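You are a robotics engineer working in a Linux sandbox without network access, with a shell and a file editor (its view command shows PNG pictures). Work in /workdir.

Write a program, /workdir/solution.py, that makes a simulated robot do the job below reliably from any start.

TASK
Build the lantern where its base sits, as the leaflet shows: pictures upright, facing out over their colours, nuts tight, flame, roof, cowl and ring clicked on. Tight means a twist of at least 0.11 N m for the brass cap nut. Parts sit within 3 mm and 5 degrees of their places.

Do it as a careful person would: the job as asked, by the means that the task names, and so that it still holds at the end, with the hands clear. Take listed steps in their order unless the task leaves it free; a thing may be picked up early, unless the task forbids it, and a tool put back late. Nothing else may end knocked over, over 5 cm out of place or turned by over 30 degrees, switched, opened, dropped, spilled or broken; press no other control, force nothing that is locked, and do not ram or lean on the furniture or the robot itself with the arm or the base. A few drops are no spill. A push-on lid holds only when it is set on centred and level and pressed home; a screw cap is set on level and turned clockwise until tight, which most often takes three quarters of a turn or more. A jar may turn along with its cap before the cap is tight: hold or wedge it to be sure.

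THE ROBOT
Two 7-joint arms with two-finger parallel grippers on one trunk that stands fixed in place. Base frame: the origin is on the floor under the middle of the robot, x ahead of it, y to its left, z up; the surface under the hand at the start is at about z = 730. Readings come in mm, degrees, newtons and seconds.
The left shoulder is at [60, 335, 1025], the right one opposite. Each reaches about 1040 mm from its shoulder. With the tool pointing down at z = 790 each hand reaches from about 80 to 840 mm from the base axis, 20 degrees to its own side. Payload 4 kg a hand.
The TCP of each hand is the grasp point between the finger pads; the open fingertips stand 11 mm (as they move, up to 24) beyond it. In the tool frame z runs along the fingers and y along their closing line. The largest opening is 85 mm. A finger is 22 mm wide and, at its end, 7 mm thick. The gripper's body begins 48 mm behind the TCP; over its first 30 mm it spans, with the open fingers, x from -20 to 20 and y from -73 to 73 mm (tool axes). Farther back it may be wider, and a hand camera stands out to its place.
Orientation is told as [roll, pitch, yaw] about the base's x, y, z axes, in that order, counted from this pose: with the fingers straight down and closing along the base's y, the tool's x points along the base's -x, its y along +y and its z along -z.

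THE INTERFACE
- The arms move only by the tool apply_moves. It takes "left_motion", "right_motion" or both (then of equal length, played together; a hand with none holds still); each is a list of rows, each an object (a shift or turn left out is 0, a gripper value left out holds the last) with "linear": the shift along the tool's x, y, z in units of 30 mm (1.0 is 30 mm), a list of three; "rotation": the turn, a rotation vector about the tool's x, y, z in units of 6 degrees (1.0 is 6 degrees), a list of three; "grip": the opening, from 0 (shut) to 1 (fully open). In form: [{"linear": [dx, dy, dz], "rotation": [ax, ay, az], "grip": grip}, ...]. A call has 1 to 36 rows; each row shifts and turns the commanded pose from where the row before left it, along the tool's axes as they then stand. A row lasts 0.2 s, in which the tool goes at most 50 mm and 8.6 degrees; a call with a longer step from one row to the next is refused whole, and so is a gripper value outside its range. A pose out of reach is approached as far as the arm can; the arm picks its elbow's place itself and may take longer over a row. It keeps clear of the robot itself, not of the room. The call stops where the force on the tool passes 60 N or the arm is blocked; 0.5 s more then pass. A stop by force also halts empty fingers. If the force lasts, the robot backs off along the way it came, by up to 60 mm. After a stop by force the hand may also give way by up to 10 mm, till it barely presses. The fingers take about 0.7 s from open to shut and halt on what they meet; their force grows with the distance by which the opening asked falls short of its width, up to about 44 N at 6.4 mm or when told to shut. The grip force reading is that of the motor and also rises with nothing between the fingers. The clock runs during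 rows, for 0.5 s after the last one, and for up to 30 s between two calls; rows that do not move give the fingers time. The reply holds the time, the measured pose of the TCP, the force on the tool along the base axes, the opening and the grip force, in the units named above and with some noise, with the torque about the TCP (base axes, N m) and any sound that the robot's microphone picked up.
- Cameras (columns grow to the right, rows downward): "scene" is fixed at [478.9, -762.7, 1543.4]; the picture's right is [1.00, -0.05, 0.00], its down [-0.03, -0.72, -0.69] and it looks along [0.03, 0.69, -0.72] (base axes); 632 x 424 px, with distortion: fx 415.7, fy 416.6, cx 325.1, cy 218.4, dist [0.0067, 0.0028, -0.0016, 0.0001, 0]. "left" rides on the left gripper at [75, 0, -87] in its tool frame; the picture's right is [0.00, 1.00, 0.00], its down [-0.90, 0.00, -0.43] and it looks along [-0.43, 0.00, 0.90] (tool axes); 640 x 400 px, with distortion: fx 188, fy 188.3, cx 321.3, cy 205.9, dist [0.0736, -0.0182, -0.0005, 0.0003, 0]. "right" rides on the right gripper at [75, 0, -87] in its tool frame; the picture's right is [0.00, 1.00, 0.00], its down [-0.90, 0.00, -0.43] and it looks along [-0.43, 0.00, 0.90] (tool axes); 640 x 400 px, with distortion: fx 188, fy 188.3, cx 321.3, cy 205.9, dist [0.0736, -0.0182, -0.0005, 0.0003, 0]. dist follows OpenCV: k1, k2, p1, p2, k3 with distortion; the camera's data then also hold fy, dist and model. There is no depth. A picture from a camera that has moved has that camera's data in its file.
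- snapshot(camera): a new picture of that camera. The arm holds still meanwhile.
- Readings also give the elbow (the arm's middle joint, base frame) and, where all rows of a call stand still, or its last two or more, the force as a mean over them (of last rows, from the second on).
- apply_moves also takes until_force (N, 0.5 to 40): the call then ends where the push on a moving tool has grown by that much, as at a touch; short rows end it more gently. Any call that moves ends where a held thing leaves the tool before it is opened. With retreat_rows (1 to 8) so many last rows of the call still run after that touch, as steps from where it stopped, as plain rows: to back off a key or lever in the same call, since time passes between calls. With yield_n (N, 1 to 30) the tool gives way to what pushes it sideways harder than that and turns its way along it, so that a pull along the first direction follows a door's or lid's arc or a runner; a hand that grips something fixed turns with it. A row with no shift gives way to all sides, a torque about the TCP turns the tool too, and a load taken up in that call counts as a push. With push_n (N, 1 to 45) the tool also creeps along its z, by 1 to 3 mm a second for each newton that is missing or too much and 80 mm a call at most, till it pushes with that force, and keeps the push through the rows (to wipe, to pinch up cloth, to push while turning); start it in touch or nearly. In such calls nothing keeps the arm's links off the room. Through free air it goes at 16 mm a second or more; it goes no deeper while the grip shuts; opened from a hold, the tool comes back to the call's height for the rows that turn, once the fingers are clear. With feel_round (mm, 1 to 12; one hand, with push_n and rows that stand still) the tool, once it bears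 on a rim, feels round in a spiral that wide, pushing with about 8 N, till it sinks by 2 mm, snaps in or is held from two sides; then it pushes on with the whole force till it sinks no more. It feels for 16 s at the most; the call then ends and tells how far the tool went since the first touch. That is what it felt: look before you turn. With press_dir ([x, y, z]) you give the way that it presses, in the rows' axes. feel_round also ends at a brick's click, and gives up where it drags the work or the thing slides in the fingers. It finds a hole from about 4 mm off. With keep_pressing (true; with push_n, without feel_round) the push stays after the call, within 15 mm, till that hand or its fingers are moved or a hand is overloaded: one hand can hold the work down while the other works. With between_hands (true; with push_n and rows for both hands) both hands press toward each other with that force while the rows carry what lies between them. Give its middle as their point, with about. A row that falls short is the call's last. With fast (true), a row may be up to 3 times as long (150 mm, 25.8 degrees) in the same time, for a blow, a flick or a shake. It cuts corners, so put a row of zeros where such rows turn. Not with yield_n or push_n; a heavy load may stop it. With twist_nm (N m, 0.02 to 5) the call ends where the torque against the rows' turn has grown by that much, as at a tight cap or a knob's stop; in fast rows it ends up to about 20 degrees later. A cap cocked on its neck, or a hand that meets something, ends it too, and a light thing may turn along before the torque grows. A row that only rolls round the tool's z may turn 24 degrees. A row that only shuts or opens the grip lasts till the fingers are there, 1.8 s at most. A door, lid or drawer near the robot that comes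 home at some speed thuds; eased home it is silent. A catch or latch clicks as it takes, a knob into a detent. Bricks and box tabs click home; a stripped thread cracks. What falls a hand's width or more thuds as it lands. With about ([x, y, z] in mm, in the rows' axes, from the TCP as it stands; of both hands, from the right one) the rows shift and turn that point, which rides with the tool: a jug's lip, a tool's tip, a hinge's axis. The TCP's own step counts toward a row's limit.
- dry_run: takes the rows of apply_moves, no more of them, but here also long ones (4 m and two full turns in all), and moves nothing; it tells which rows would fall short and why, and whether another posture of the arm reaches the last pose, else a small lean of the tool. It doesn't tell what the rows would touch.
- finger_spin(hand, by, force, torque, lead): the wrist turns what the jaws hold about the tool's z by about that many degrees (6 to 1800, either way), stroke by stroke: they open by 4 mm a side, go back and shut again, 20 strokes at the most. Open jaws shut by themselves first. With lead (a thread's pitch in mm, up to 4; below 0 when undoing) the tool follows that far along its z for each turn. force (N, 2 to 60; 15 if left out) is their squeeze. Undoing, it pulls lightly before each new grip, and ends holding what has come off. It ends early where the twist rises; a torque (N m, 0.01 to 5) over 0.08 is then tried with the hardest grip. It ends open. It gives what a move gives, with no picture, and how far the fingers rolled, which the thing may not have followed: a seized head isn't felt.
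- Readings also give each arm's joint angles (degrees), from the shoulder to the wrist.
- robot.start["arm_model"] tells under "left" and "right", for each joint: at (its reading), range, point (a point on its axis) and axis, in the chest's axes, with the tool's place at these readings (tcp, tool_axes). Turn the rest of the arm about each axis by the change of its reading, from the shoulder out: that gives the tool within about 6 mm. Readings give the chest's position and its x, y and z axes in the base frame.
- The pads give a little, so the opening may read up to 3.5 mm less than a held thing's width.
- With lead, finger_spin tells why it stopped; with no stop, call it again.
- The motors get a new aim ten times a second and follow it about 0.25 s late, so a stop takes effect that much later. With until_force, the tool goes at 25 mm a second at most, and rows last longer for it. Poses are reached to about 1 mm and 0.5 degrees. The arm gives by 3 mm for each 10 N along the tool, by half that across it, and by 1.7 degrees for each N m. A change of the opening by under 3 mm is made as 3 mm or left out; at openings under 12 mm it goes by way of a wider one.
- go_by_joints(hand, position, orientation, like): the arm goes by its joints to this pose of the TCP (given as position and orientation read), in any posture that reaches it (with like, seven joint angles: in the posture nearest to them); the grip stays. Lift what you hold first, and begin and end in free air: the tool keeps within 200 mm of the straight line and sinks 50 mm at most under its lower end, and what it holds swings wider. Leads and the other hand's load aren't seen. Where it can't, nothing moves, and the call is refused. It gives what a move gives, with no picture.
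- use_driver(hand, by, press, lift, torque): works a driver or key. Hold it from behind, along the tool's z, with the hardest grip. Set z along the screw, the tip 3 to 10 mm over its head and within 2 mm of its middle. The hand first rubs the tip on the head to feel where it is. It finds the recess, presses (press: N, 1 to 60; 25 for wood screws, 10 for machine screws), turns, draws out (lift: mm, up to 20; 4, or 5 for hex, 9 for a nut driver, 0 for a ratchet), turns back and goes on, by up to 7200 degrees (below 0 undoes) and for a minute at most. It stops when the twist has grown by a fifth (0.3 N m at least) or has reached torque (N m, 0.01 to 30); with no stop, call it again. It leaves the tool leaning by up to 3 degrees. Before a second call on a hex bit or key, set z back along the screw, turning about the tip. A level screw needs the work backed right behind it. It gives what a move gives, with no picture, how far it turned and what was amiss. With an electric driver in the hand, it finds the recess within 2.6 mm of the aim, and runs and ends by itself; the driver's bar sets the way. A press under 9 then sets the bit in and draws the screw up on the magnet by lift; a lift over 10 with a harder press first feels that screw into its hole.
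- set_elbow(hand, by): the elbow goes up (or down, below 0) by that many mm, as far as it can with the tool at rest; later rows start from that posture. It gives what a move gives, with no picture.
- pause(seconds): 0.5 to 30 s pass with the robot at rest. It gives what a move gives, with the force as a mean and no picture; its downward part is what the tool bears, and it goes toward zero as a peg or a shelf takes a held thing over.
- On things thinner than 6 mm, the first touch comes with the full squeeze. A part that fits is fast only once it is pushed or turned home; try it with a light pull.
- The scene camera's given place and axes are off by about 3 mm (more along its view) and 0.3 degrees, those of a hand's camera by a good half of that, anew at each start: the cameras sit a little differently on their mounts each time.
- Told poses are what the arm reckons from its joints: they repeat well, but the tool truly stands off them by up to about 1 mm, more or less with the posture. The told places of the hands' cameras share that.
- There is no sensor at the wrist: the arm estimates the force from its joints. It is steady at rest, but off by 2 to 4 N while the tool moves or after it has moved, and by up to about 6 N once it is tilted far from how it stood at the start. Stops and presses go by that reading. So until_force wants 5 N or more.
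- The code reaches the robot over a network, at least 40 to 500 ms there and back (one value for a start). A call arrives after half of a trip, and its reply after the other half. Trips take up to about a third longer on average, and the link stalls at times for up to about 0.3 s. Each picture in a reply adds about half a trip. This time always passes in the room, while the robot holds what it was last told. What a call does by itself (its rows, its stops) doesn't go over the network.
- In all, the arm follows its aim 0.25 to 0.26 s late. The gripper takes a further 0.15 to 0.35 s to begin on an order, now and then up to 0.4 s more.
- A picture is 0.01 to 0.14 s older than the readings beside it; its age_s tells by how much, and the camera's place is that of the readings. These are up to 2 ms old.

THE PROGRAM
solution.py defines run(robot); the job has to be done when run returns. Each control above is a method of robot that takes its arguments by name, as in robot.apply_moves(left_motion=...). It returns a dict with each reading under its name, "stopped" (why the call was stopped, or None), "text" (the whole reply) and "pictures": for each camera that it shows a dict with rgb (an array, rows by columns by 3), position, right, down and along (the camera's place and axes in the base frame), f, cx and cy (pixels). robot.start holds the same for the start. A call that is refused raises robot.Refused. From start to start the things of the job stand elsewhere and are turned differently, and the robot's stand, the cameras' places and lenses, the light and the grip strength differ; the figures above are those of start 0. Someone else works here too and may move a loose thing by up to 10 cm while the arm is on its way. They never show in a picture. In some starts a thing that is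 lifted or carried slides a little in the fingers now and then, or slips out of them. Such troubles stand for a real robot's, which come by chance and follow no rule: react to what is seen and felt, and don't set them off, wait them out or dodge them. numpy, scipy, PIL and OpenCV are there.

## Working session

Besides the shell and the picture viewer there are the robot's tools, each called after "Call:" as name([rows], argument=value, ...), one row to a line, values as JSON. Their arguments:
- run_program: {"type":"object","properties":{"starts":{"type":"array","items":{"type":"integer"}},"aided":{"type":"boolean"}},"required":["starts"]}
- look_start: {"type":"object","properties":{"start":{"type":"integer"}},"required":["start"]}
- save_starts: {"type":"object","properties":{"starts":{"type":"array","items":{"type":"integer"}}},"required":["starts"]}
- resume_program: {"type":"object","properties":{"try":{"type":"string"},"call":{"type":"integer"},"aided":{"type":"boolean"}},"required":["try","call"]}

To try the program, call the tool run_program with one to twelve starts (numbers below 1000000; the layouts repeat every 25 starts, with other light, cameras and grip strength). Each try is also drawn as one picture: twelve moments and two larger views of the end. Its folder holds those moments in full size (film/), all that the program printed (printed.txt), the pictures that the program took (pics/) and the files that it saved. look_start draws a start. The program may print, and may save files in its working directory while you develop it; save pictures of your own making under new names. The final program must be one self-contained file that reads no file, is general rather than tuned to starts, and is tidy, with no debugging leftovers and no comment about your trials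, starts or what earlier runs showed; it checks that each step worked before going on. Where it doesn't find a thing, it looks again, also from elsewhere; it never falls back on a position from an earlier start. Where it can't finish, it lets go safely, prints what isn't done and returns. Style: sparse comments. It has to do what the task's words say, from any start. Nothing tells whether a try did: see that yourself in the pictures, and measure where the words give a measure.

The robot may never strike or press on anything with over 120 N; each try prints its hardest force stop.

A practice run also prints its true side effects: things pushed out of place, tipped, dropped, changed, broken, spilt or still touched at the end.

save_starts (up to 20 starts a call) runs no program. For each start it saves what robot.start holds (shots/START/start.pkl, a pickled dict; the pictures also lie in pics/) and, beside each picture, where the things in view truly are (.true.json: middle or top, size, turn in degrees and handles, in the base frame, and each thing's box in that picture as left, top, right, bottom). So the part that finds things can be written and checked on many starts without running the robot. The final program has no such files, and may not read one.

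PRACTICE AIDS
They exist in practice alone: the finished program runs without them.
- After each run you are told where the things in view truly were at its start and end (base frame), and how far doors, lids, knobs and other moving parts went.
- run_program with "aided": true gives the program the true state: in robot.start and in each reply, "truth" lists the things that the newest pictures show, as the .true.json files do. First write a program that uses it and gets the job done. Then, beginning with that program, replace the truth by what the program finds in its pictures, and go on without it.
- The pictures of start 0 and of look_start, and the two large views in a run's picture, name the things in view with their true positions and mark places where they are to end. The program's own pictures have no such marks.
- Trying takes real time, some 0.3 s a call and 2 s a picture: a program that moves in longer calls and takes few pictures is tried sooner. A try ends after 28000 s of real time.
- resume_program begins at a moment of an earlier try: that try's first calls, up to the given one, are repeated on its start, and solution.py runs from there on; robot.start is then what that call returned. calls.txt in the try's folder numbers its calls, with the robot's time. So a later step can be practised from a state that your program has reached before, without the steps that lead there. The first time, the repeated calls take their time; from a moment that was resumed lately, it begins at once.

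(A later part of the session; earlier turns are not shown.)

```bash
cd /workdir && cat src/f_*.py src/g_*.py
```

```text
# ---------------------------------------------------------------- an arm

UPPER_ARM, FOREARM, WRIST = 420.8, 314.4, 309.5


class Mishap(Exception):
    """A step went wrong in a way that another try may mend."""


class Slipped(Mishap):
    """The held part has left the fingers."""


class NoWay(Mishap):
    """Things stand in every path to a pose."""


class Lost(Exception):
    """The job cannot be finished."""


def tool_pose(position, yaw, lean=0):
    """Fingers down with the camera looking along `yaw`; a positive lean brings the camera on top."""
    return shift(position) @ turn(yaw * Z) @ turn(lean * Y) @ DOWN


def raised(pose, height):
    return shift(height * Z) @ pose


def withdrawn(tool, distance):
    """The tool pose moved up as steeply as the plane of its pads allows."""
    return shift(distance * unit(Z - tool[2, 1] * tool[:3, 1])) @ tool


def straight(a, b, step):
    """Poses from a, left out, to b."""
    count = max(1, int(np.ceil(np.divide(apart(a, b), (step, 8.4)).max())))
    move, spin = b[:3, 3] - a[:3, 3], rotation_vector(inverse(a) @ b)
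    return [shift(move * k / count) @ a @ turn(spin * k / count) for k in range(1, count + 1)]


def rows_through(poses):
    return [{'linear': list(local(a, b[:3, 3]) / 30), 'rotation': list(rotation_vector(inverse(a) @ b) / 6)}
            for a, b in zip(poses, poses[1:])]


class Arm:
    def __init__(self, robot, side):
        self.robot, self.side, self.reply = robot, side, robot.start
        in_chest = self.reply['arm_model'][side]['point'][1]
        self.shoulder = np.dot(in_chest, self.reply['chest axes']) + self.reply['chest position']
        self.sign = np.sign(in_chest[1])
        self.bias, self.mount, self.grey = np.zeros(3), np.eye(4), np.zeros(3)
        self.aim = self.pose
        self.part = self.hold = self.width = None
        self.sounds = ''

    @property
    def pose(self):
        pose = shift(self.reply[self.side + '_position'] + self.bias)
        pose[:3, :3] = Rotation.from_euler('xyz', self.reply[self.side + '_orientation'], degrees=True).as_matrix()
        return pose @ DOWN

    @property
    def gap(self):
        return float(np.clip(self.reply[self.side + '_finger_gap'], 0, FULL_GAP))

    @property
    def force(self):
        return np.array(self.reply[self.side + '_contact_force'])

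    @property
    def hand(self):
        return Thing(hand_shape(round(self.gap)), self.pose)

    @property
    def rest(self):
        return tool_pose(self.shoulder + (390, 190 * self.sign, -25), 180)

    @property
    def joints(self):
        return self.reply[self.side + '_joint angles']

    @property
    def tangled(self):
        """Whether the shoulder or the wrist has flipped out of the posture that all plans count on."""
        return self.joints[1] < 0 or abs(self.joints[2]) > 110 or abs(self.joints[4]) > 100

    @property
    def outstretched(self):
        return self.joints[3] < 5

    def wrist(self, pose):
        return pose[..., :3, 3] - WRIST * pose[..., :3, 2]

    def elbow(self, pose):
        way = self.wrist(pose) - self.shoulder
        stretch = norm(way, axis=-1, keepdims=True)
        along = way / stretch
        share = np.minimum((UPPER_ARM ** 2 - FOREARM ** 2 + stretch ** 2) / (2 * stretch), UPPER_ARM)
        return self.shoulder + share * along + np.sqrt(UPPER_ARM ** 2 - share ** 2) * unit(Z - along * along[..., 2:])

    def bones(self, pose):
        joints = [self.shoulder, self.elbow(pose), self.wrist(pose), carry(pose, -160 * Z)]
        return join(outline(joints, 40))[0]

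    def posture(self, pose):
        """Stretch of the arm, bend of the wrist and roll of the hand, with the elbow up."""
        wrist = self.wrist(pose)
        forearm = unit(wrist - self.elbow(pose))
        x, y, z = np.einsum('...i,...ij->j...', forearm, pose[..., :3, :3])
        downward = np.sign(forearm[..., 2] * z - pose[..., 2, 2])
        return norm(wrist - self.shoulder, axis=-1), np.degrees(np.arccos(z)), bearing(downward * np.array([x, y]))

    def strain(self, pose):
        """Small in mid-range, 1 at the limit of the arm's joints."""
        stretch, bend, roll = self.posture(pose)
        return np.abs([(stretch - 515) / 216, (bend - 66) / 45, roll / 156]).max(0) ** 8

    def eased(self, pose):
        """The pose, leaning towards the shoulder as far as it must to be in reach."""
        for _ in range(25):
            stretch, bend, _ = self.posture(pose)
            if stretch < 731 and bend < 112:
                break
            pose = pose @ turn(2 * unit(swing(Z, local(pose, 2 * pose[:3, 3] - self.shoulder))))
        return pose

    def aloft(self, pose):
        """The pose, moved to a height where the arm may change its posture."""
        return self.eased(raised(pose, max(self.shoulder[2] + 45 - pose[2, 3], 0)))

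    def sweep(self, a, b):
        """Poses from a, left out, to b, rolling the way that the wrist can."""
        ends = []
        for pose in a, b:
            lean = swing(-Z, pose[:3, 2])
            yaw = bearing(-(turn(-lean) @ pose)[:3, 0])
            expected = self.posture(pose)[2] + bearing(self.wrist(pose) - self.shoulder) + 180
            ends.append(np.r_[pose[:3, 3], lean, expected + (yaw - expected + 180) % 360 - 180])
        change = ends[1] - ends[0]
        count = int(max(norm(change[:3]) / 34, (norm(change[3:6]) + abs(change[6])) / 8.3)) + 1
        return [self.eased(shift(v[:3]) @ turn(v[3:6]) @ turn(v[6] * Z) @ DOWN)
                for v in np.linspace(*ends, count + 1)[1:]]

    def call(self, control, **arguments):
        try:
            self.reply = getattr(self.robot, control)(**arguments)
        except self.robot.Refused as refusal:
            raise Mishap(f'the robot refused a move: {refusal}')
        stopped = self.reply['stopped'] or ''
        self.sounds += ''.join(row for row in self.reply['text'].splitlines() if row.startswith('heard'))
        if stopped or control != 'apply_moves':
            self.aim = self.pose
        if self.part:
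            self.part.pose = self.pose @ self.hold
            if 'left the tool' in stopped or self.gap < 0.5 * self.width:
                part, self.part, self.aim = self.part, None, self.pose
                raise Slipped(f'the {part.name} slipped out')
        return stopped

    def send(self, rows, **options):
        return self.call('apply_moves', **{self.side + '_motion': rows}, **options)

    def manages(self, poses):
        rows = rows_through([self.aim] + poses[:-1:1 + len(poses) // 35] + poses[-1:])
        return 'fall short' not in self.robot.dry_run(**{self.side + '_motion': rows})['text']

    def follow(self, poses, gap=None, step=36.0, slack=18, **options):
        """Moves through the poses, setting the gap after the first; tells whether one of the options stopped it."""
        legs = [straight(a, b, step) for a, b in zip([self.aim] + poses, poses)]
        path = sum(legs, [])
        rows = rows_through([self.aim] + path)
        if gap is not None:
            rows[len(legs[0])]['grip'] = min(gap / FULL_GAP, 1.0)
        for first in range(0, len(rows), 36):
            stopped, end = self.send(rows[first:first + 36], **options), path[first:first + 36][-1]
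            if stopped and options:
                return True
            if stopped or np.greater(apart(self.pose, end), (slack, 8)).any():
                self.aim = self.pose
                raise Mishap(f'the {self.side} arm was held up')
            self.aim = end
        return False

    def feel(self, pose, step, force=7):
        """Goes straight to the pose unless something bears against the hand; tells whether it got there."""
        for _ in range(20):
            before = self.pose
            if not self.follow([pose], step=step, until_force=force):
                return True
            if apart(before, self.pose)[0] < 1.2:
                break
            step = min(step, 1.5) if apart(self.pose, pose)[0] < 30 else step
        return False

    def approach(self, pose, point=20 * Z):
        """Feels down to the pose; its last short steps average out the scatter of a point that rides with the hand."""
        self.aim = self.pose
        if not self.feel(withdrawn(pose, 4.5), 5):
            return False
        for count, height in enumerate((4.5, 3, 1.5), 1):
            miss = carry(withdrawn(pose, height), point) - carry(self.pose, point)
            if miss[2] < -2.5:
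                return False
            self.follow([shift(miss / count) @ withdrawn(self.aim, -1.5)] * 2)
        self.aim = pose
        return True

    def feel_round(self):
        self.send([{}] * 2, push_n=8, press_dir=list(-self.pose[2, :3]), feel_round=3)
        self.aim = self.pose

    def bear_down(self):
        """Presses harder and harder, giving way sideways, till something snaps."""
        start, idle = self.pose, self.force
        while 'snap' not in self.sounds and self.force[2] < 50 and self.pose[2, 3] > start[2, 3] - 8:
            self.follow([shift(*0.2 * (self.force - idle)[:2], -3) @ self.aim] * 2, step=1.5, slack=70)
        self.follow([self.pose], step=8)

    def come_to_rest(self):
        for _ in range(5):
            before = self.pose
            self.send([{}])
            if apart(before, self.pose)[0] < 0.4:
                break

    def set_gap(self, gap):
        self.send([{'grip': min(gap / FULL_GAP, 1.0)}])

    def unfold(self, pose):
        """Goes to the pose by its joints, and ends with the elbow up."""
        heading, roll = bearing(self.wrist(pose) - self.shoulder), self.posture(pose)[2]
        self.call('go_by_joints', hand=self.side, position=list(pose[:3, 3] - self.bias),
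                  orientation=list(Rotation.from_matrix((pose @ DOWN)[:3, :3]).as_euler('xyz', degrees=True)),
                  like=[-heading * self.sign, 30, 0, 80, 0, 70, -roll * self.sign])

    def look(self):
        return View(self.robot.snapshot(camera=self.side)['pictures'][self.side], self)


# ---------------------------------------------------------------- planning

ROOMY, GRAZING = 14.0, -0.5
SLIDE = 15.0
BOARD_RIM = join(outline([(x, y, BOARD) for x, y in [BOARD_LOW, (BOARD_LOW[0], BOARD_HIGH[1]), BOARD_HIGH,
                                                     (BOARD_HIGH[0], BOARD_LOW[1]), BOARD_LOW]], 5))[0]
LEAFLET_ZONE = carry(turn(-68 * Y), plane((0, -400), (320, 400), 16, 0).reshape(-1, 3)) + TABLE * Z


class Space:
    """Tells how much room a shape has among things."""

    def __init__(self, scene, things):
        self.scene, self.things = scene, things
        self.points = np.vstack([carry(thing.pose, thing.shape.points) for thing in things]
                                + [carry(scene.site, BOARD_RIM), carry(scene.site, LEAFLET_ZONE + scene.depth * X)])

    def room(self, shape, pose, over_floor=0):
        points = coordinates(pose, self.points)
        near = points[:, (np.abs(points - shape.centre[:, None]) < shape.half[:, None] + 25).all(0)].T
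        corners = carry(pose, shape.corners)
        return min(shape.distance(near).min() if len(near) else 25, 25,
                   np.min(corners[:, 2] - self.scene.floor(corners)) + over_floor)

    def passage(self, gap, poses):
        """Least room for a hand on its way out into the open; its fingertips may come close to the floor."""
        least = np.inf
        for pose in poses:
            room = self.room(hand_shape(round(gap)), pose, 5)
            least = min(least, room)
            if not GRAZING <= room < 25:
                break
        return least

    def route(self, arm, goal, gap):
        """A path that rises, crosses and sinks to the goal with room to spare; the gap changes while it crosses."""
        def least_room(poses, gaps, enough, sag=0):
            riders = [(hand_shape(g), np.eye(4), 0) for g in set(np.round(gaps))]
            riders += [(arm.part.shape, arm.hold, sag * min(arm.part.shape.half[2] / 30, 1))] if arm.part else []
            least = np.inf
            for a, b in zip(poses, poses[1:]):
                for pose in straight(a, b, 16):
                    least = min([least] + [self.room(shape, raised(pose @ at, -low)) for shape, at, low in riders])
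                    if least < enough:
                        return least
            return least

        start, best = arm.aim, (0.5, None)
        heights = np.array([start[2, 3], goal[2, 3]])
        for pull, extra in itertools.product((0, 120), (None, 0, 25, 50, 80, 110, 150, 190, 240)):
            lifts = (0, 0) if extra is None else heights.max() + extra - heights
            first, last = (arm.eased(raised(pose, lift)) for pose, lift in zip((start, goal), lifts))
            across = arm.sweep(first, last)
            if pull:
                middle = shift(-pull * X) @ across[len(across) // 2]
                across = arm.sweep(first, middle) + arm.sweep(middle, last)
            room = least_room([first] + across, (arm.gap, gap), best[0], SLIDE)
            climbs = [([start, first], [arm.gap]), ([goal, last], [gap])]
            if room > best[0] and all(least_room(*climb, GRAZING) > GRAZING for climb in climbs):
                waiting = [last] * (6 - len(across)) if abs(gap - arm.gap) > 3 else []
                best = room, [first] + across + waiting + [goal, goal]
                if room >= ROOMY:
                    break
        if best[1] is None:
            raise NoWay(f'the {arm.side} hand has no clear way')
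        return best[1]

    def viewpoints(self, arm, targets, through, distance, slant, unlike=(), bother=lambda pose: 0):
        """Poses, the best first, from which the camera sees the targets at about this slant and unlike other lines."""
        middle, queue = np.mean(targets, 0), []
        for yaw, lean, inward, far in itertools.product(range(0, 360, 30), (-20, 0, 20, 40, 60, 75), (2, 22),
                                                        (1, 1.3, 1.7, 2.3)):
            pose = tool_pose(0 * Z, yaw, lean)
            sight = carry(pose @ turn(-inward * Y), Z)
            pose = shift(middle - far * distance * sight - carry(pose, CAMERA_AT)) @ pose
            if arm.strain(pose) < 1:
                cost = arm.strain(pose) + 3 * far + abs(angle(sight, -Z) - slant) / 20 + apart(arm.aim, pose)[1] / 120
                cost += bother(pose) + sum(3 * (sight @ unit(other)) ** 4 for other in unlike)
                heapq.heappush(queue, (cost, len(queue), False, pose))
        screens = [thing for thing in self.things if thing not in through]
        while queue and queue[0][0] < np.inf:
            cost, index, checked, pose = heapq.heappop(queue)
            if checked:
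                yield pose
            elif self.room(hand_shape(FULL_GAP), pose) > ROOMY + 4:
                hidden = np.any([screen.hides(carry(pose, CAMERA_AT), targets, 0) for screen in screens], 0)
                heapq.heappush(queue, (cost + 8 * hidden.mean(), index, True, pose))


@functools.lru_cache(None)
def attitude_on(pinch, stance, pitch):
    return pinch.stances[stance] @ tool_pose(np.mean(pinch.span) * Z, 0, pitch)


@functools.lru_cache(None)
def grips(kind, pinch, stance, pitch):
    """Tool poses on the part that leave the fingers free to shut, the longest line of contact first."""
    attitude = attitude_on(pinch, stance, pitch)
    across, depth, _ = plane((-21, -15), (21, 27), 1.4, 0).reshape(-1, 3).T[..., None]
    tip = fingertip(pinch.width)
    x, _, z = np.outer(attitude[2, :3], spaced(*pinch.span, 1) - np.mean(pinch.span))
    margins = np.minimum(11 - np.abs(x - across), 16 - np.abs(depth - z - 16))
    worth = np.sum(0.7 * ramp(margins, 0, 4) + 0.3 * ramp(margins, 4, 9), 1)
    order = np.argsort(-worth)[:np.sum(worth > 3)]
    across, depth, worth = across[order], depth[order], worth[order]
    x, y, z = local(attitude, kind.points).T
    beside = np.abs(np.abs(y) - pinch.width / 2 - 12.2) < 10
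    fouled = ((np.abs(x[beside] - across) < 13) & (z[beside] < depth + 2)).any(1)
    fouled |= ((np.abs(x - across) < 20) & (z < depth - tip - 44)).any(1)
    poses = np.tile(attitude, (len(worth), 1, 1))
    poses[:, :3, 3] = carry(attitude, np.c_[across, 0 * across, depth - tip])
    return poses[~fouled], worth[~fouled]


def cramp(room):
    return np.inf if room < GRAZING else (max(6 - room, 0) / 3) ** 2 + 3 * (room < 1)


def backed(pose, distance):
    return pose @ shift(-distance * Z)


def effort(arm, tools, lift):
    """Cost of working at tool poses and leaving them, endless where the arm cannot."""
    strain = arm.strain(np.array([tools, raised(tools, lift)])).max(0)
    lean, crossing = np.arccos(np.clip(-tools[..., 2, 2], -1, 1)), np.maximum(-arm.sign * arm.wrist(tools)[..., 1], 0)
    return np.where(strain < 1, strain + 0.9 * lean ** 2 + 3 * tools[..., 2, 1] ** 2 + crossing / 150, np.inf)


class Transfer:
    """One way to take a part and bring it to a goal."""

    def __init__(self, arm, kind, grip, width, cost):
        self.arm, self.grip, self.width, self.cost = arm, grip, width, cost
        self.lifted, self.thickness = grip, width
        self.opening = self.goal = None
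        if kind is PANEL:  # it swings flat against the pads as it is lifted
            pads = carry(grip, (fingertip(width) - 6) * Z)
            square = turn(swing(grip[:3, 1], np.sign(grip[1, 1]) * Y))
            self.lifted, self.thickness = shift(pads * (1, 0, 1)) @ square @ shift(-pads) @ grip, kind.pinch.width


def possible_grips(scene, arms, part, pinch, step, clear):
    """Grips whose fingertips keep off the floor here and, as `clear` tells, off what lies under the goal."""
    tip = fingertip(pinch.width)
    tips = np.transpose([(x, side * (pinch.width / 2 + out), tip - back, 1) for x in (-11, 11) for side in (-1, 1)
                         for out, back in [(0, 0), (12, 0), (18, 8)]])
    for stance, pitch in itertools.product(range(len(pinch.stances)), range(-180, 180, step)):
        roughs = backed(part.pose @ pinch.spins @ attitude_on(pinch, stance, pitch), 15)
        handy = (np.abs(roughs[:, 2, 1]) < (1 if part.shape is PANEL else 0.55)) & (roughs[:, 2, 2] < -0.4)
        able = np.transpose([handy & (arm.strain(roughs) < 2) for arm in arms])
        for k in np.flatnonzero(able.any(1)):
            poses, worth = grips(part.shape, pinch, stance, pitch)
            on_part = np.swapaxes(pinch.spins[k] @ poses @ tips, 1, 2)[..., :3]
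            corners, approach = carry(part.pose, on_part), roughs[k, :3, 2] @ part.pose[:3, :3]
            room = np.minimum(corners[..., 2] - scene.floor(corners, 2), clear(on_part, approach))
            roomy = np.flatnonzero(room.min(1) > pinch.clearance)
            for index, side in itertools.product(roomy[:1], np.flatnonzero(able[k])):
                grip, lever = pinch.spins[k] @ poses[index], min(norm(pinch.stances[stance][:2, 3]), 20)
                cost = pinch.cost + 12 / worth[index] + lever / 25 + effort(arms[side], part.pose @ grip, 25)
                cost += sum(np.less(apart(part.pose @ grip, tool), 30).all() for tool in part.tried)
                yield Transfer(arms[side], part.shape, grip, pinch.width, cost)


def plan_transfer(arms, part, goals, space, sunk=0, entry=0, step=9):
    """The easiest transfer of the part to one of the goals, lowered by `entry` to end `sunk` deep; or None."""
    upright = goals[0][2, 2] > 0.9

    def clear_at_goal(points, approach):
        if upright:
            return points[..., 2] - sunk
        up = goals[np.argmin(goals[:, 2, :3] @ approach), 2, :3]
        return points @ up - np.min(part.shape.corners @ up) - sunk

    best, goals = None, np.array(goals)
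    lying = part.pose[2, 2] < 0.7 or entry == RACK_HEIGHT
    pinches = part.shape.pinches_lying if lying else [part.shape.pinch]
    transfers = [transfer for pinch in pinches
                 for transfer in possible_grips(space.scene, arms, part, pinch, step, clear_at_goal)]
    for transfer in sorted(transfers, key=lambda option: option.cost):
        arm, tool, bound = transfer.arm, part.pose @ transfer.grip, best.cost if best else 12
        if transfer.cost >= bound:
            break
        ends = goals @ transfer.lifted
        level = np.flatnonzero((ends[:, 2, 2] < -0.4) & (np.abs(ends[:, 2, 1]) < np.abs(ends[:, 2, 1]).min() + 0.05))
        rolls = np.abs(arm.posture(ends[level])[2] - arm.posture(tool)[2])
        options = sorted(zip(effort(arm, ends[level], entry + 15) + rolls / 500, level))
        if not options or transfer.cost + options[0][0] >= bound or space.passage(transfer.width + 8, [tool]) < GRAZING:
            continue
        way = [arm.eased(withdrawn(tool, distance)) for distance in (0, 12, 28, 45)]
        way += [arm.eased(raised(way[-1], height)) for height in range(16, 130, 16)]
        cramped, transfer.opening = min((cramp(space.passage(opening, way)) + cost, opening)
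                                        for opening, cost in [(transfer.width + 18, 0), (transfer.width + 8, 0.5)])
        transfer.cost, taking = bound, transfer.cost + cramped
        for cost, k in options:
            if taking + cost < transfer.cost:
                way = [raised(ends[k], height) for height in np.arange(0, entry + 130, 14)]
                cost += taking + cramp(space.passage(transfer.width + 10, way)) / 4
                if cost < transfer.cost:
                    transfer.cost, transfer.goal, best = cost, goals[k], transfer
    if step > 3 and not (best and best.cost < 5):
        return plan_transfer(arms, part, goals, space, sunk, entry, 3)
    return best


def free_spots(space, near):
    """The most open places on either half of the board, away from tall things above all."""
    spots = []
    for side in -1, 1:
        half = plane((BOARD_LOW[0] + 55, 0), (30, 320), 12, BOARD).reshape(-1, 3) * (1, side, 1)
        grid = carry(space.scene.site, half)
        offsets = space.points[space.points[:, 2] > grid[0, 2] + 2][::6] - grid[:, None]
        gaps = norm(offsets[..., :2], axis=2)
        worth = (4 * np.minimum(gaps.min(1), 60) + np.minimum((gaps - offsets[..., 2]).min(1), 75)
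                 - norm(grid - near, axis=1) / 20)
        for _ in range(2):
            index = np.argmax(worth)
            if gaps[index].min() > 38:
                spots.append((worth[index], grid[index]))
            worth[norm(grid - grid[index], axis=1) < 60] = -np.inf
    return [spot for _, spot in sorted(spots, key=lambda spot: -spot[0])]


def plan_racking(arms, panel, space):
    """A transfer to an empty rack that leaves a toppled panel as near to upright as it can."""
    racks = [rack for rack in space.scene.site @ RACKS if space.room(PANEL, raised(rack, 25)) > 3]
    racked = abs(panel.pose[2, 1]) < 0.2 and any(norm(local(rack, panel.centre)[:2] / (30, 8)) < 1 for rack in racks)
    options = []
    for quarters, sides in enumerate([PANEL_SIDES[:1], raised(PANEL_SIDES[1::2], -10), PANEL_SIDES[2:3]]):
        if racks and not (racked and 90 * quarters > max(angle(panel.pose[:3, 2], Z) - 45, 0)):
            goals = combined(racks, QUARTERS[::2], sides)
            if transfer := plan_transfer(arms, panel, goals, space, RACK_HEIGHT, RACK_HEIGHT):
                transfer.cost += 2 * quarters
                options.append(transfer)
    return min(options, key=lambda transfer: transfer.cost, default=None)


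def plan_detour(arms, part, space):
    """A transfer to an open place: upright if that is easy, or else lying crosswise, which is easy to stand up."""
    if part.shape is PANEL:
        return plan_racking(arms, part, space)
    kind, spots, best = part.shape, free_spots(space, part.centre), None
    upright = [turn(yaw * Z) for yaw in range(0, 360, 30)]
    crosswise = [turn(yaw * Z) @ turn(tilt * X) @ repeat for yaw in (-25, 0, 25, 155, 180, 205)
                 for tilt in kind.tilts[1:2] for repeat in kind.repeats]
    elsewhere = [spot for spot in spots if norm(spot - part.centre) > 45][:1 if part.detours else None]
    for attitudes, places, drop, bother in [(upright, spots, 0, 0), (upright, spots, 3.5, 1.2),
                                            (crosswise, elsewhere, 1.5, 4.5 + 2 * part.detours)]:
        if attitudes and places and not (best and best.cost < bother + 1):
            poses = [space.scene.laid(kind, attitude, places[0]) for attitude in attitudes]
            goals = [shift(place - places[0] + drop * Z) @ pose for place in places for pose in poses]
            if transfer := plan_transfer(arms, part, goals, space, -drop):
                transfer.cost += bother
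                best = best if best and best.cost < transfer.cost else transfer
    return best
```

```bash
cd /workdir && sed -n 1,270p src/h_*.py
```

```text
# ---------------------------------------------------------------- building

TABLE_HEIGHT = 730.0
# Places of the left hand over the base, with yaw and lean; the right hand mirrors them.
CALIBRATION_TOUR = [((-10, 70, 180), 90, 10), ((-85, 10, 180), 180, 0), ((-20, 0, 180), 180, 25),
                    ((-20, -40, 180), 270, -25)]
SURVEY_TOURS = {'left': [((-190, 110, 180), 90, 0), ((-200, 260, 180), 90, 10), ((-100, 400, 180), 120, 15),
                         ((60, 240, 190), 180, 30), ((80, 60, 190), 180, 35)],
                'right': [((80, -130, 180), 180, 35), ((30, -450, 160), 180, 20), ((-130, -450, 160), 180, 10),
                          ((-190, -300, 160), 270, 0), ((-190, -130, 170), 270, 0)]}
SEARCH_ORDER = (FRAME, ROOF, POST, CUP, COWL, BATTERY, FLAME, BODY, RING, NUT)
SEARCH_OFFSETS = [(0, 0, 0), (50, 60, -10), (-30, -70, 0)]
RETRY_OFFSETS = [(0, 0), (0, 0), (0, 0.7), (0, -0.7), (1, 0), (-1, 0), (0, 1.4), (0, -1.4)]


class Builder:
    def __init__(self, robot):
        self.robot = robot
        self.arms = [Arm(robot, 'left'), Arm(robot, 'right')]
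        self.scene = None

    def other(self, arm):
        return self.arms[arm is self.arms[0]]

    def space(self, arm, extra=()):
        return Space(self.scene, [*self.scene.known(arm.part), self.other(arm).hand, *extra])

    def move(self, arm, goal, gap=None):
        space = self.space(arm)
        path = space.route(arm, goal, gap or arm.gap)
        if not arm.manages(path):
            for roll in 0, -50, 50:
                if arm.manages(way_up := space.route(arm, arm.aloft(arm.aim @ turn(roll * Z)), arm.gap)):
                    break
            arm.follow(way_up)
            arm.unfold(arm.aloft(goal))
            path = space.route(arm, goal, gap or arm.gap)
        arm.follow(path, gap)

    def take_station(self, arm, poses, space):
        """Moves the open hand to the first of the poses that it has a plain way to; tells whether there was one."""
        for pose in itertools.islice(poses, 15):
            with contextlib.suppress(NoWay):
                path = space.route(arm, pose, FULL_GAP)
                if arm.strain(np.array(path)).max() < 2.5 + arm.strain(path[0]) and arm.manages(path):
                    arm.follow(path, FULL_GAP)
                    return True
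        return False

    def park(self, arm):
        if apart(arm.aim, arm.rest)[0] > 20:
            self.move(arm, arm.rest)
        if arm.tangled:
            arm.unfold(arm.rest)

    def call_up(self, arm):
        self.park(self.other(arm))
        if arm.tangled:
            self.park(arm)

    def look_from(self, arm, pose):
        self.move(arm, arm.eased(pose), FULL_GAP)
        return arm.look()

    # ------------------------------------------------------------ looking

    def find_site(self):
        for ahead, aside in (420, -120), (340, 40), (520, -60):
            for arm in self.arms:
                arm.unfold(tool_pose(arm.shoulder + (ahead, aside * arm.sign, -10), 180, 15))
            views = [arm.look() for arm in self.arms]
            site = find_base(views, TABLE_HEIGHT - TABLE)
            if site is not None:
                return site
        raise Mishap('the base is not in sight')

    def calibrate(self, arm):
        self.call_up(arm)
        for rise in 0, 15, 30:
            middle = self.scene.site[:3, 3] + rise * Z
            views = [self.look_from(arm, tool_pose(middle + np.multiply(place, (1, arm.sign, 1)), yaw * arm.sign, lean))
                     for place, yaw, lean in CALIBRATION_TOUR]
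            guesses = [self.scene.site, find_base(views[1:3], self.scene.site[2, 3])]
            arm.mount, site, support = max((calibrate(views, guess) for guess in guesses if guess is not None),
                                           key=lambda result: result[2])
            if support > 0.55:
                board = carry(site, plane(BOARD_LOW, BOARD_HIGH, 10, BOARD))
                arm.grey = np.median(np.vstack([sample(v.tint, v.project(board))[v.shows(board)] for v in views]), 0)
                return site, views
        raise Mishap(f'the {arm.side} camera does not make out the base')

    def tour(self, arm, offset=0, extra=()):
        self.call_up(arm)
        views = []
        for place, yaw, lean in [*SURVEY_TOURS[arm.side], *extra]:
            pose = tool_pose(carry(self.scene.site, place) + offset, yaw, lean)
            while self.space(arm).room(hand_shape(FULL_GAP), arm.eased(pose)) < ROOMY:
                pose = shift(-10, 0, 15) @ pose
            views.append(self.look_from(arm, pose))
        return views

    def survey(self):
        """Finds the base, calibrates both cameras on it and finds the parts."""
        self.scene, views, sites = Scene(self.find_site()), [], []
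        for arm in self.arms:
            site, seen = self.calibrate(arm)
            sites.append(site)
            views += seen + self.tour(arm)
        site = shift(np.mean(sites, 0)[:3, 3]) @ turn(bearing(np.mean(sites, 0)[:3, 0]) * Z)
        for arm, own in zip(self.arms, sites):
            arm.bias = site[:3, 3] - own[:3, 3]
            arm.aim = arm.pose
        self.scene = Scene(site)
        for offset in SEARCH_OFFSETS[::-1]:
            if self.scene.sort_panels(views):
                break
            views += self.tour(self.arms[0], offset)
        else:
            raise Mishap('the pictures on the panels cannot be made out')
        self.discover(views)

    def discover(self, views, kinds=SEARCH_ORDER):
        for kind in kinds:
            missing = [part for part in self.scene.parts if part.shape is kind and part.pose is None]
            if missing:
                self.scene.discover(missing, views)

    def search(self, part):
        for offset in SEARCH_OFFSETS:
            views = []
            for arm in self.arms:
                round_base = [((x, 50 * arm.sign, 210), 180, lean) for x, lean in [(-190, 10), (20, 30)]]
                views += self.tour(arm, offset, round_base)
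            self.discover(views)
            if part.pose is not None:
                return
        raise Lost(f'the {part.name} is nowhere in sight')

    def inspect(self, part, wary=False):
        """Pictures of a part from different sides: close ones, or wary ones from outside all that it may stand in."""
        radius, views = part.shape.radius, []
        targets = circle(60 if wary else 0.6 * radius, part.centre, 99)[0]
        zone = Thing(Shape(cylinder(170, TABLE, min(2 * radius, 125))), shift(*part.centre[:2], self.scene.site[2, 3]))
        through, lines = [part, zone] if wary else [part], []

        def bother(pose):
            repeated = any(angle(part.centre - carry(pose, CAMERA_AT), line) < 15 for line in lines)
            return np.inf if repeated else 0 if wary else edgewise(part, pose) / 2

        for arm in sorted(self.arms, key=lambda arm: norm(arm.shoulder - part.centre)):
            for slant in (45, 45, 10)[len(views):]:
                self.call_up(arm)
                space = self.space(arm, through[1:])
                poses = space.viewpoints(arm, targets, through, (170 if wary else 100) + radius, slant, lines, bother)
                if not self.take_station(arm, poses, space):
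                    break
                views.append(arm.look())
                lines.append(part.centre - views[-1].eye)
        if not views:
            raise Mishap(f'no camera gets near the {part.name}')
        return views

    def track_down(self, part):
        """Looks for a part round where it was last known to be, and then everywhere."""
        if part.pose is not None:
            views = self.inspect(part, wary=True)
            score, pose = self.scene.trace(part, views, 190) if part.shape in BOXES else (0, None)
            if score < 0.47 and part.shape is not PANEL:
                score, pose = self.scene.recognise(part, views, part.spot)
                part.pose = pose if score > 0.6 else None
                self.discover(views, [part.shape])
            else:
                part.pose = pose
        if part.pose is None:
            self.search(part)

    def locate(self, part):
        """Makes sure of a loose part's pose, searching for it if it is not where it was."""
        for _ in range(3):
            sought = part.astray or part.pose is None
            if sought:
                self.track_down(part)
            score, pose = self.scene.examine(part, self.inspect(part))
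            part.astray = score < 0.42
            if not part.astray:
                part.pose = max(pose @ part.shape.flips, key=lambda pose: pose[2, 2])
                part.inspected = True
                return
            if sought and part.shape is not PANEL:
                part.pose = None
        raise Mishap(f'the {part.name} cannot be made out')

    def sight(self, arm, helper):
        """Measures the held part and its mates in the same pictures; returns its seat as the mates truly stand."""
        arm.come_to_rest()
        part, views = arm.part, [hand.look() for hand in (arm, helper) if hand]
        things = self.scene.known(None, part.seat[:3, 3], 200) + [Thing(finger_shape(round(arm.gap)), arm.pose)]
        for view in views:
            self.scene.anchor(view, part.mates, things)
        for mate in part.mates:
            mate.pose = fit(mate.shape, mate.seat, views, (0.8, 0.8, 0.4, 0.5, 0.5, 2.5), 2.5,
                            others=[thing for thing in things if thing is not mate])[0]
        tool, others = shift(views[0].offset) @ arm.pose, [thing for thing in things if thing is not part]
        pads = shift(carry(tool, (fingertip(arm.gap) - 10) * Z)) @ turn((bearing(tool[:3, 1]) - 90) * Z)
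        arm.hold = inverse(tool) @ fit_held(part.shape, tool @ arm.hold, views, others, pads)
        part.pose = arm.pose @ arm.hold
        return shift(-views[0].offset) @ true_seat(part)

    # ------------------------------------------------------------ handling

    def plan(self, part, things=None):
        """A transfer of the part straight to its seat, or None."""
        if part.pose[2, 2] < 0.8:
            return None
        space = Space(self.scene, things or self.scene.known(part))
        goals = [part.seat @ repeat for repeat in part.shape.repeats]
        return plan_transfer(self.arms, part, goals, space, part.sunk, part.entry)

    def pick(self, part, transfer):
        arm, kind = transfer.arm, part.shape
        part.tried.append(part.pose @ transfer.grip)
        self.call_up(arm)
        ready = arm.eased(withdrawn(part.pose @ transfer.grip, 45))
        self.move(arm, ready, transfer.opening)
        view, others, part.certain = arm.look(), self.scene.known(part, part.centre, 150), False
        if len(visible_edges(view, kind, part.pose, others)[0]) > 30:
            pose, support = fit(kind, part.pose, [view], (2, 2, 0.2, 0.5, 0.5, 3), 3.5, others=others)
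            if support < 0.2:
                raise Mishap(f'the {part.name} has moved')
            part.pose = pose
        part.origin, tool = part.pose, part.pose @ transfer.grip
        arm.follow([withdrawn(tool, 28)], step=10)
        if not self.take_hold(arm, tool, transfer.thickness, transfer.width - transfer.thickness):
            arm.set_gap(transfer.opening)
            arm.follow([ready], step=15)
            raise Mishap(f'the fingers missed the {part.name}')
        missed = local(arm.pose, tool[:3, 3]) * (1, 0, 1)
        arm.part, arm.hold = part, shift(missed) @ inverse(transfer.lifted)
        self.lift(arm)

    def take_hold(self, arm, tool, width, skew=0):
        """Feels down to the tool pose and shuts the fingers; tells whether they hold something of this width."""
        arm.width = width
        if not arm.approach(tool):
            return False
        arm.set_gap(0)
        return abs(arm.gap - width - skew) < min(3.2, width / 2) + skew

    def lift(self, arm):
        """Draws the held part straight up, clear of its stand or its seat."""
        part, tool = arm.part, arm.aim
        across, up = np.split(local(part.seat, part.pose[:3, 3]), [2])
        height = max(part.entry + 5 - up[0], 5) if norm(across) < 10 else 25
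        if norm(across) < 10 and not arm.feel(raised(tool, height), 5, 12):
            raise Mishap(f'the {part.name} is stuck')
        way, space = [raised(tool, height), arm.eased(raised(tool, height + 20))], self.space(arm)
        while len(way) < 10 and space.room(part.shape, way[-1] @ arm.hold) < 2:
            way.append(arm.eased(raised(way[-1], 15)))
        arm.follow(way, step=12)

    def release(self, arm):
        way, gap = [arm.eased(withdrawn(arm.aim, height)) for height in (20, 45)], arm.width + 10
        if arm.part and Space(self.scene, [arm.part]).passage(gap, way) < 1:
            gap += 22
        arm.part = None
        arm.set_gap(gap)
        arm.follow(way, step=12)
```

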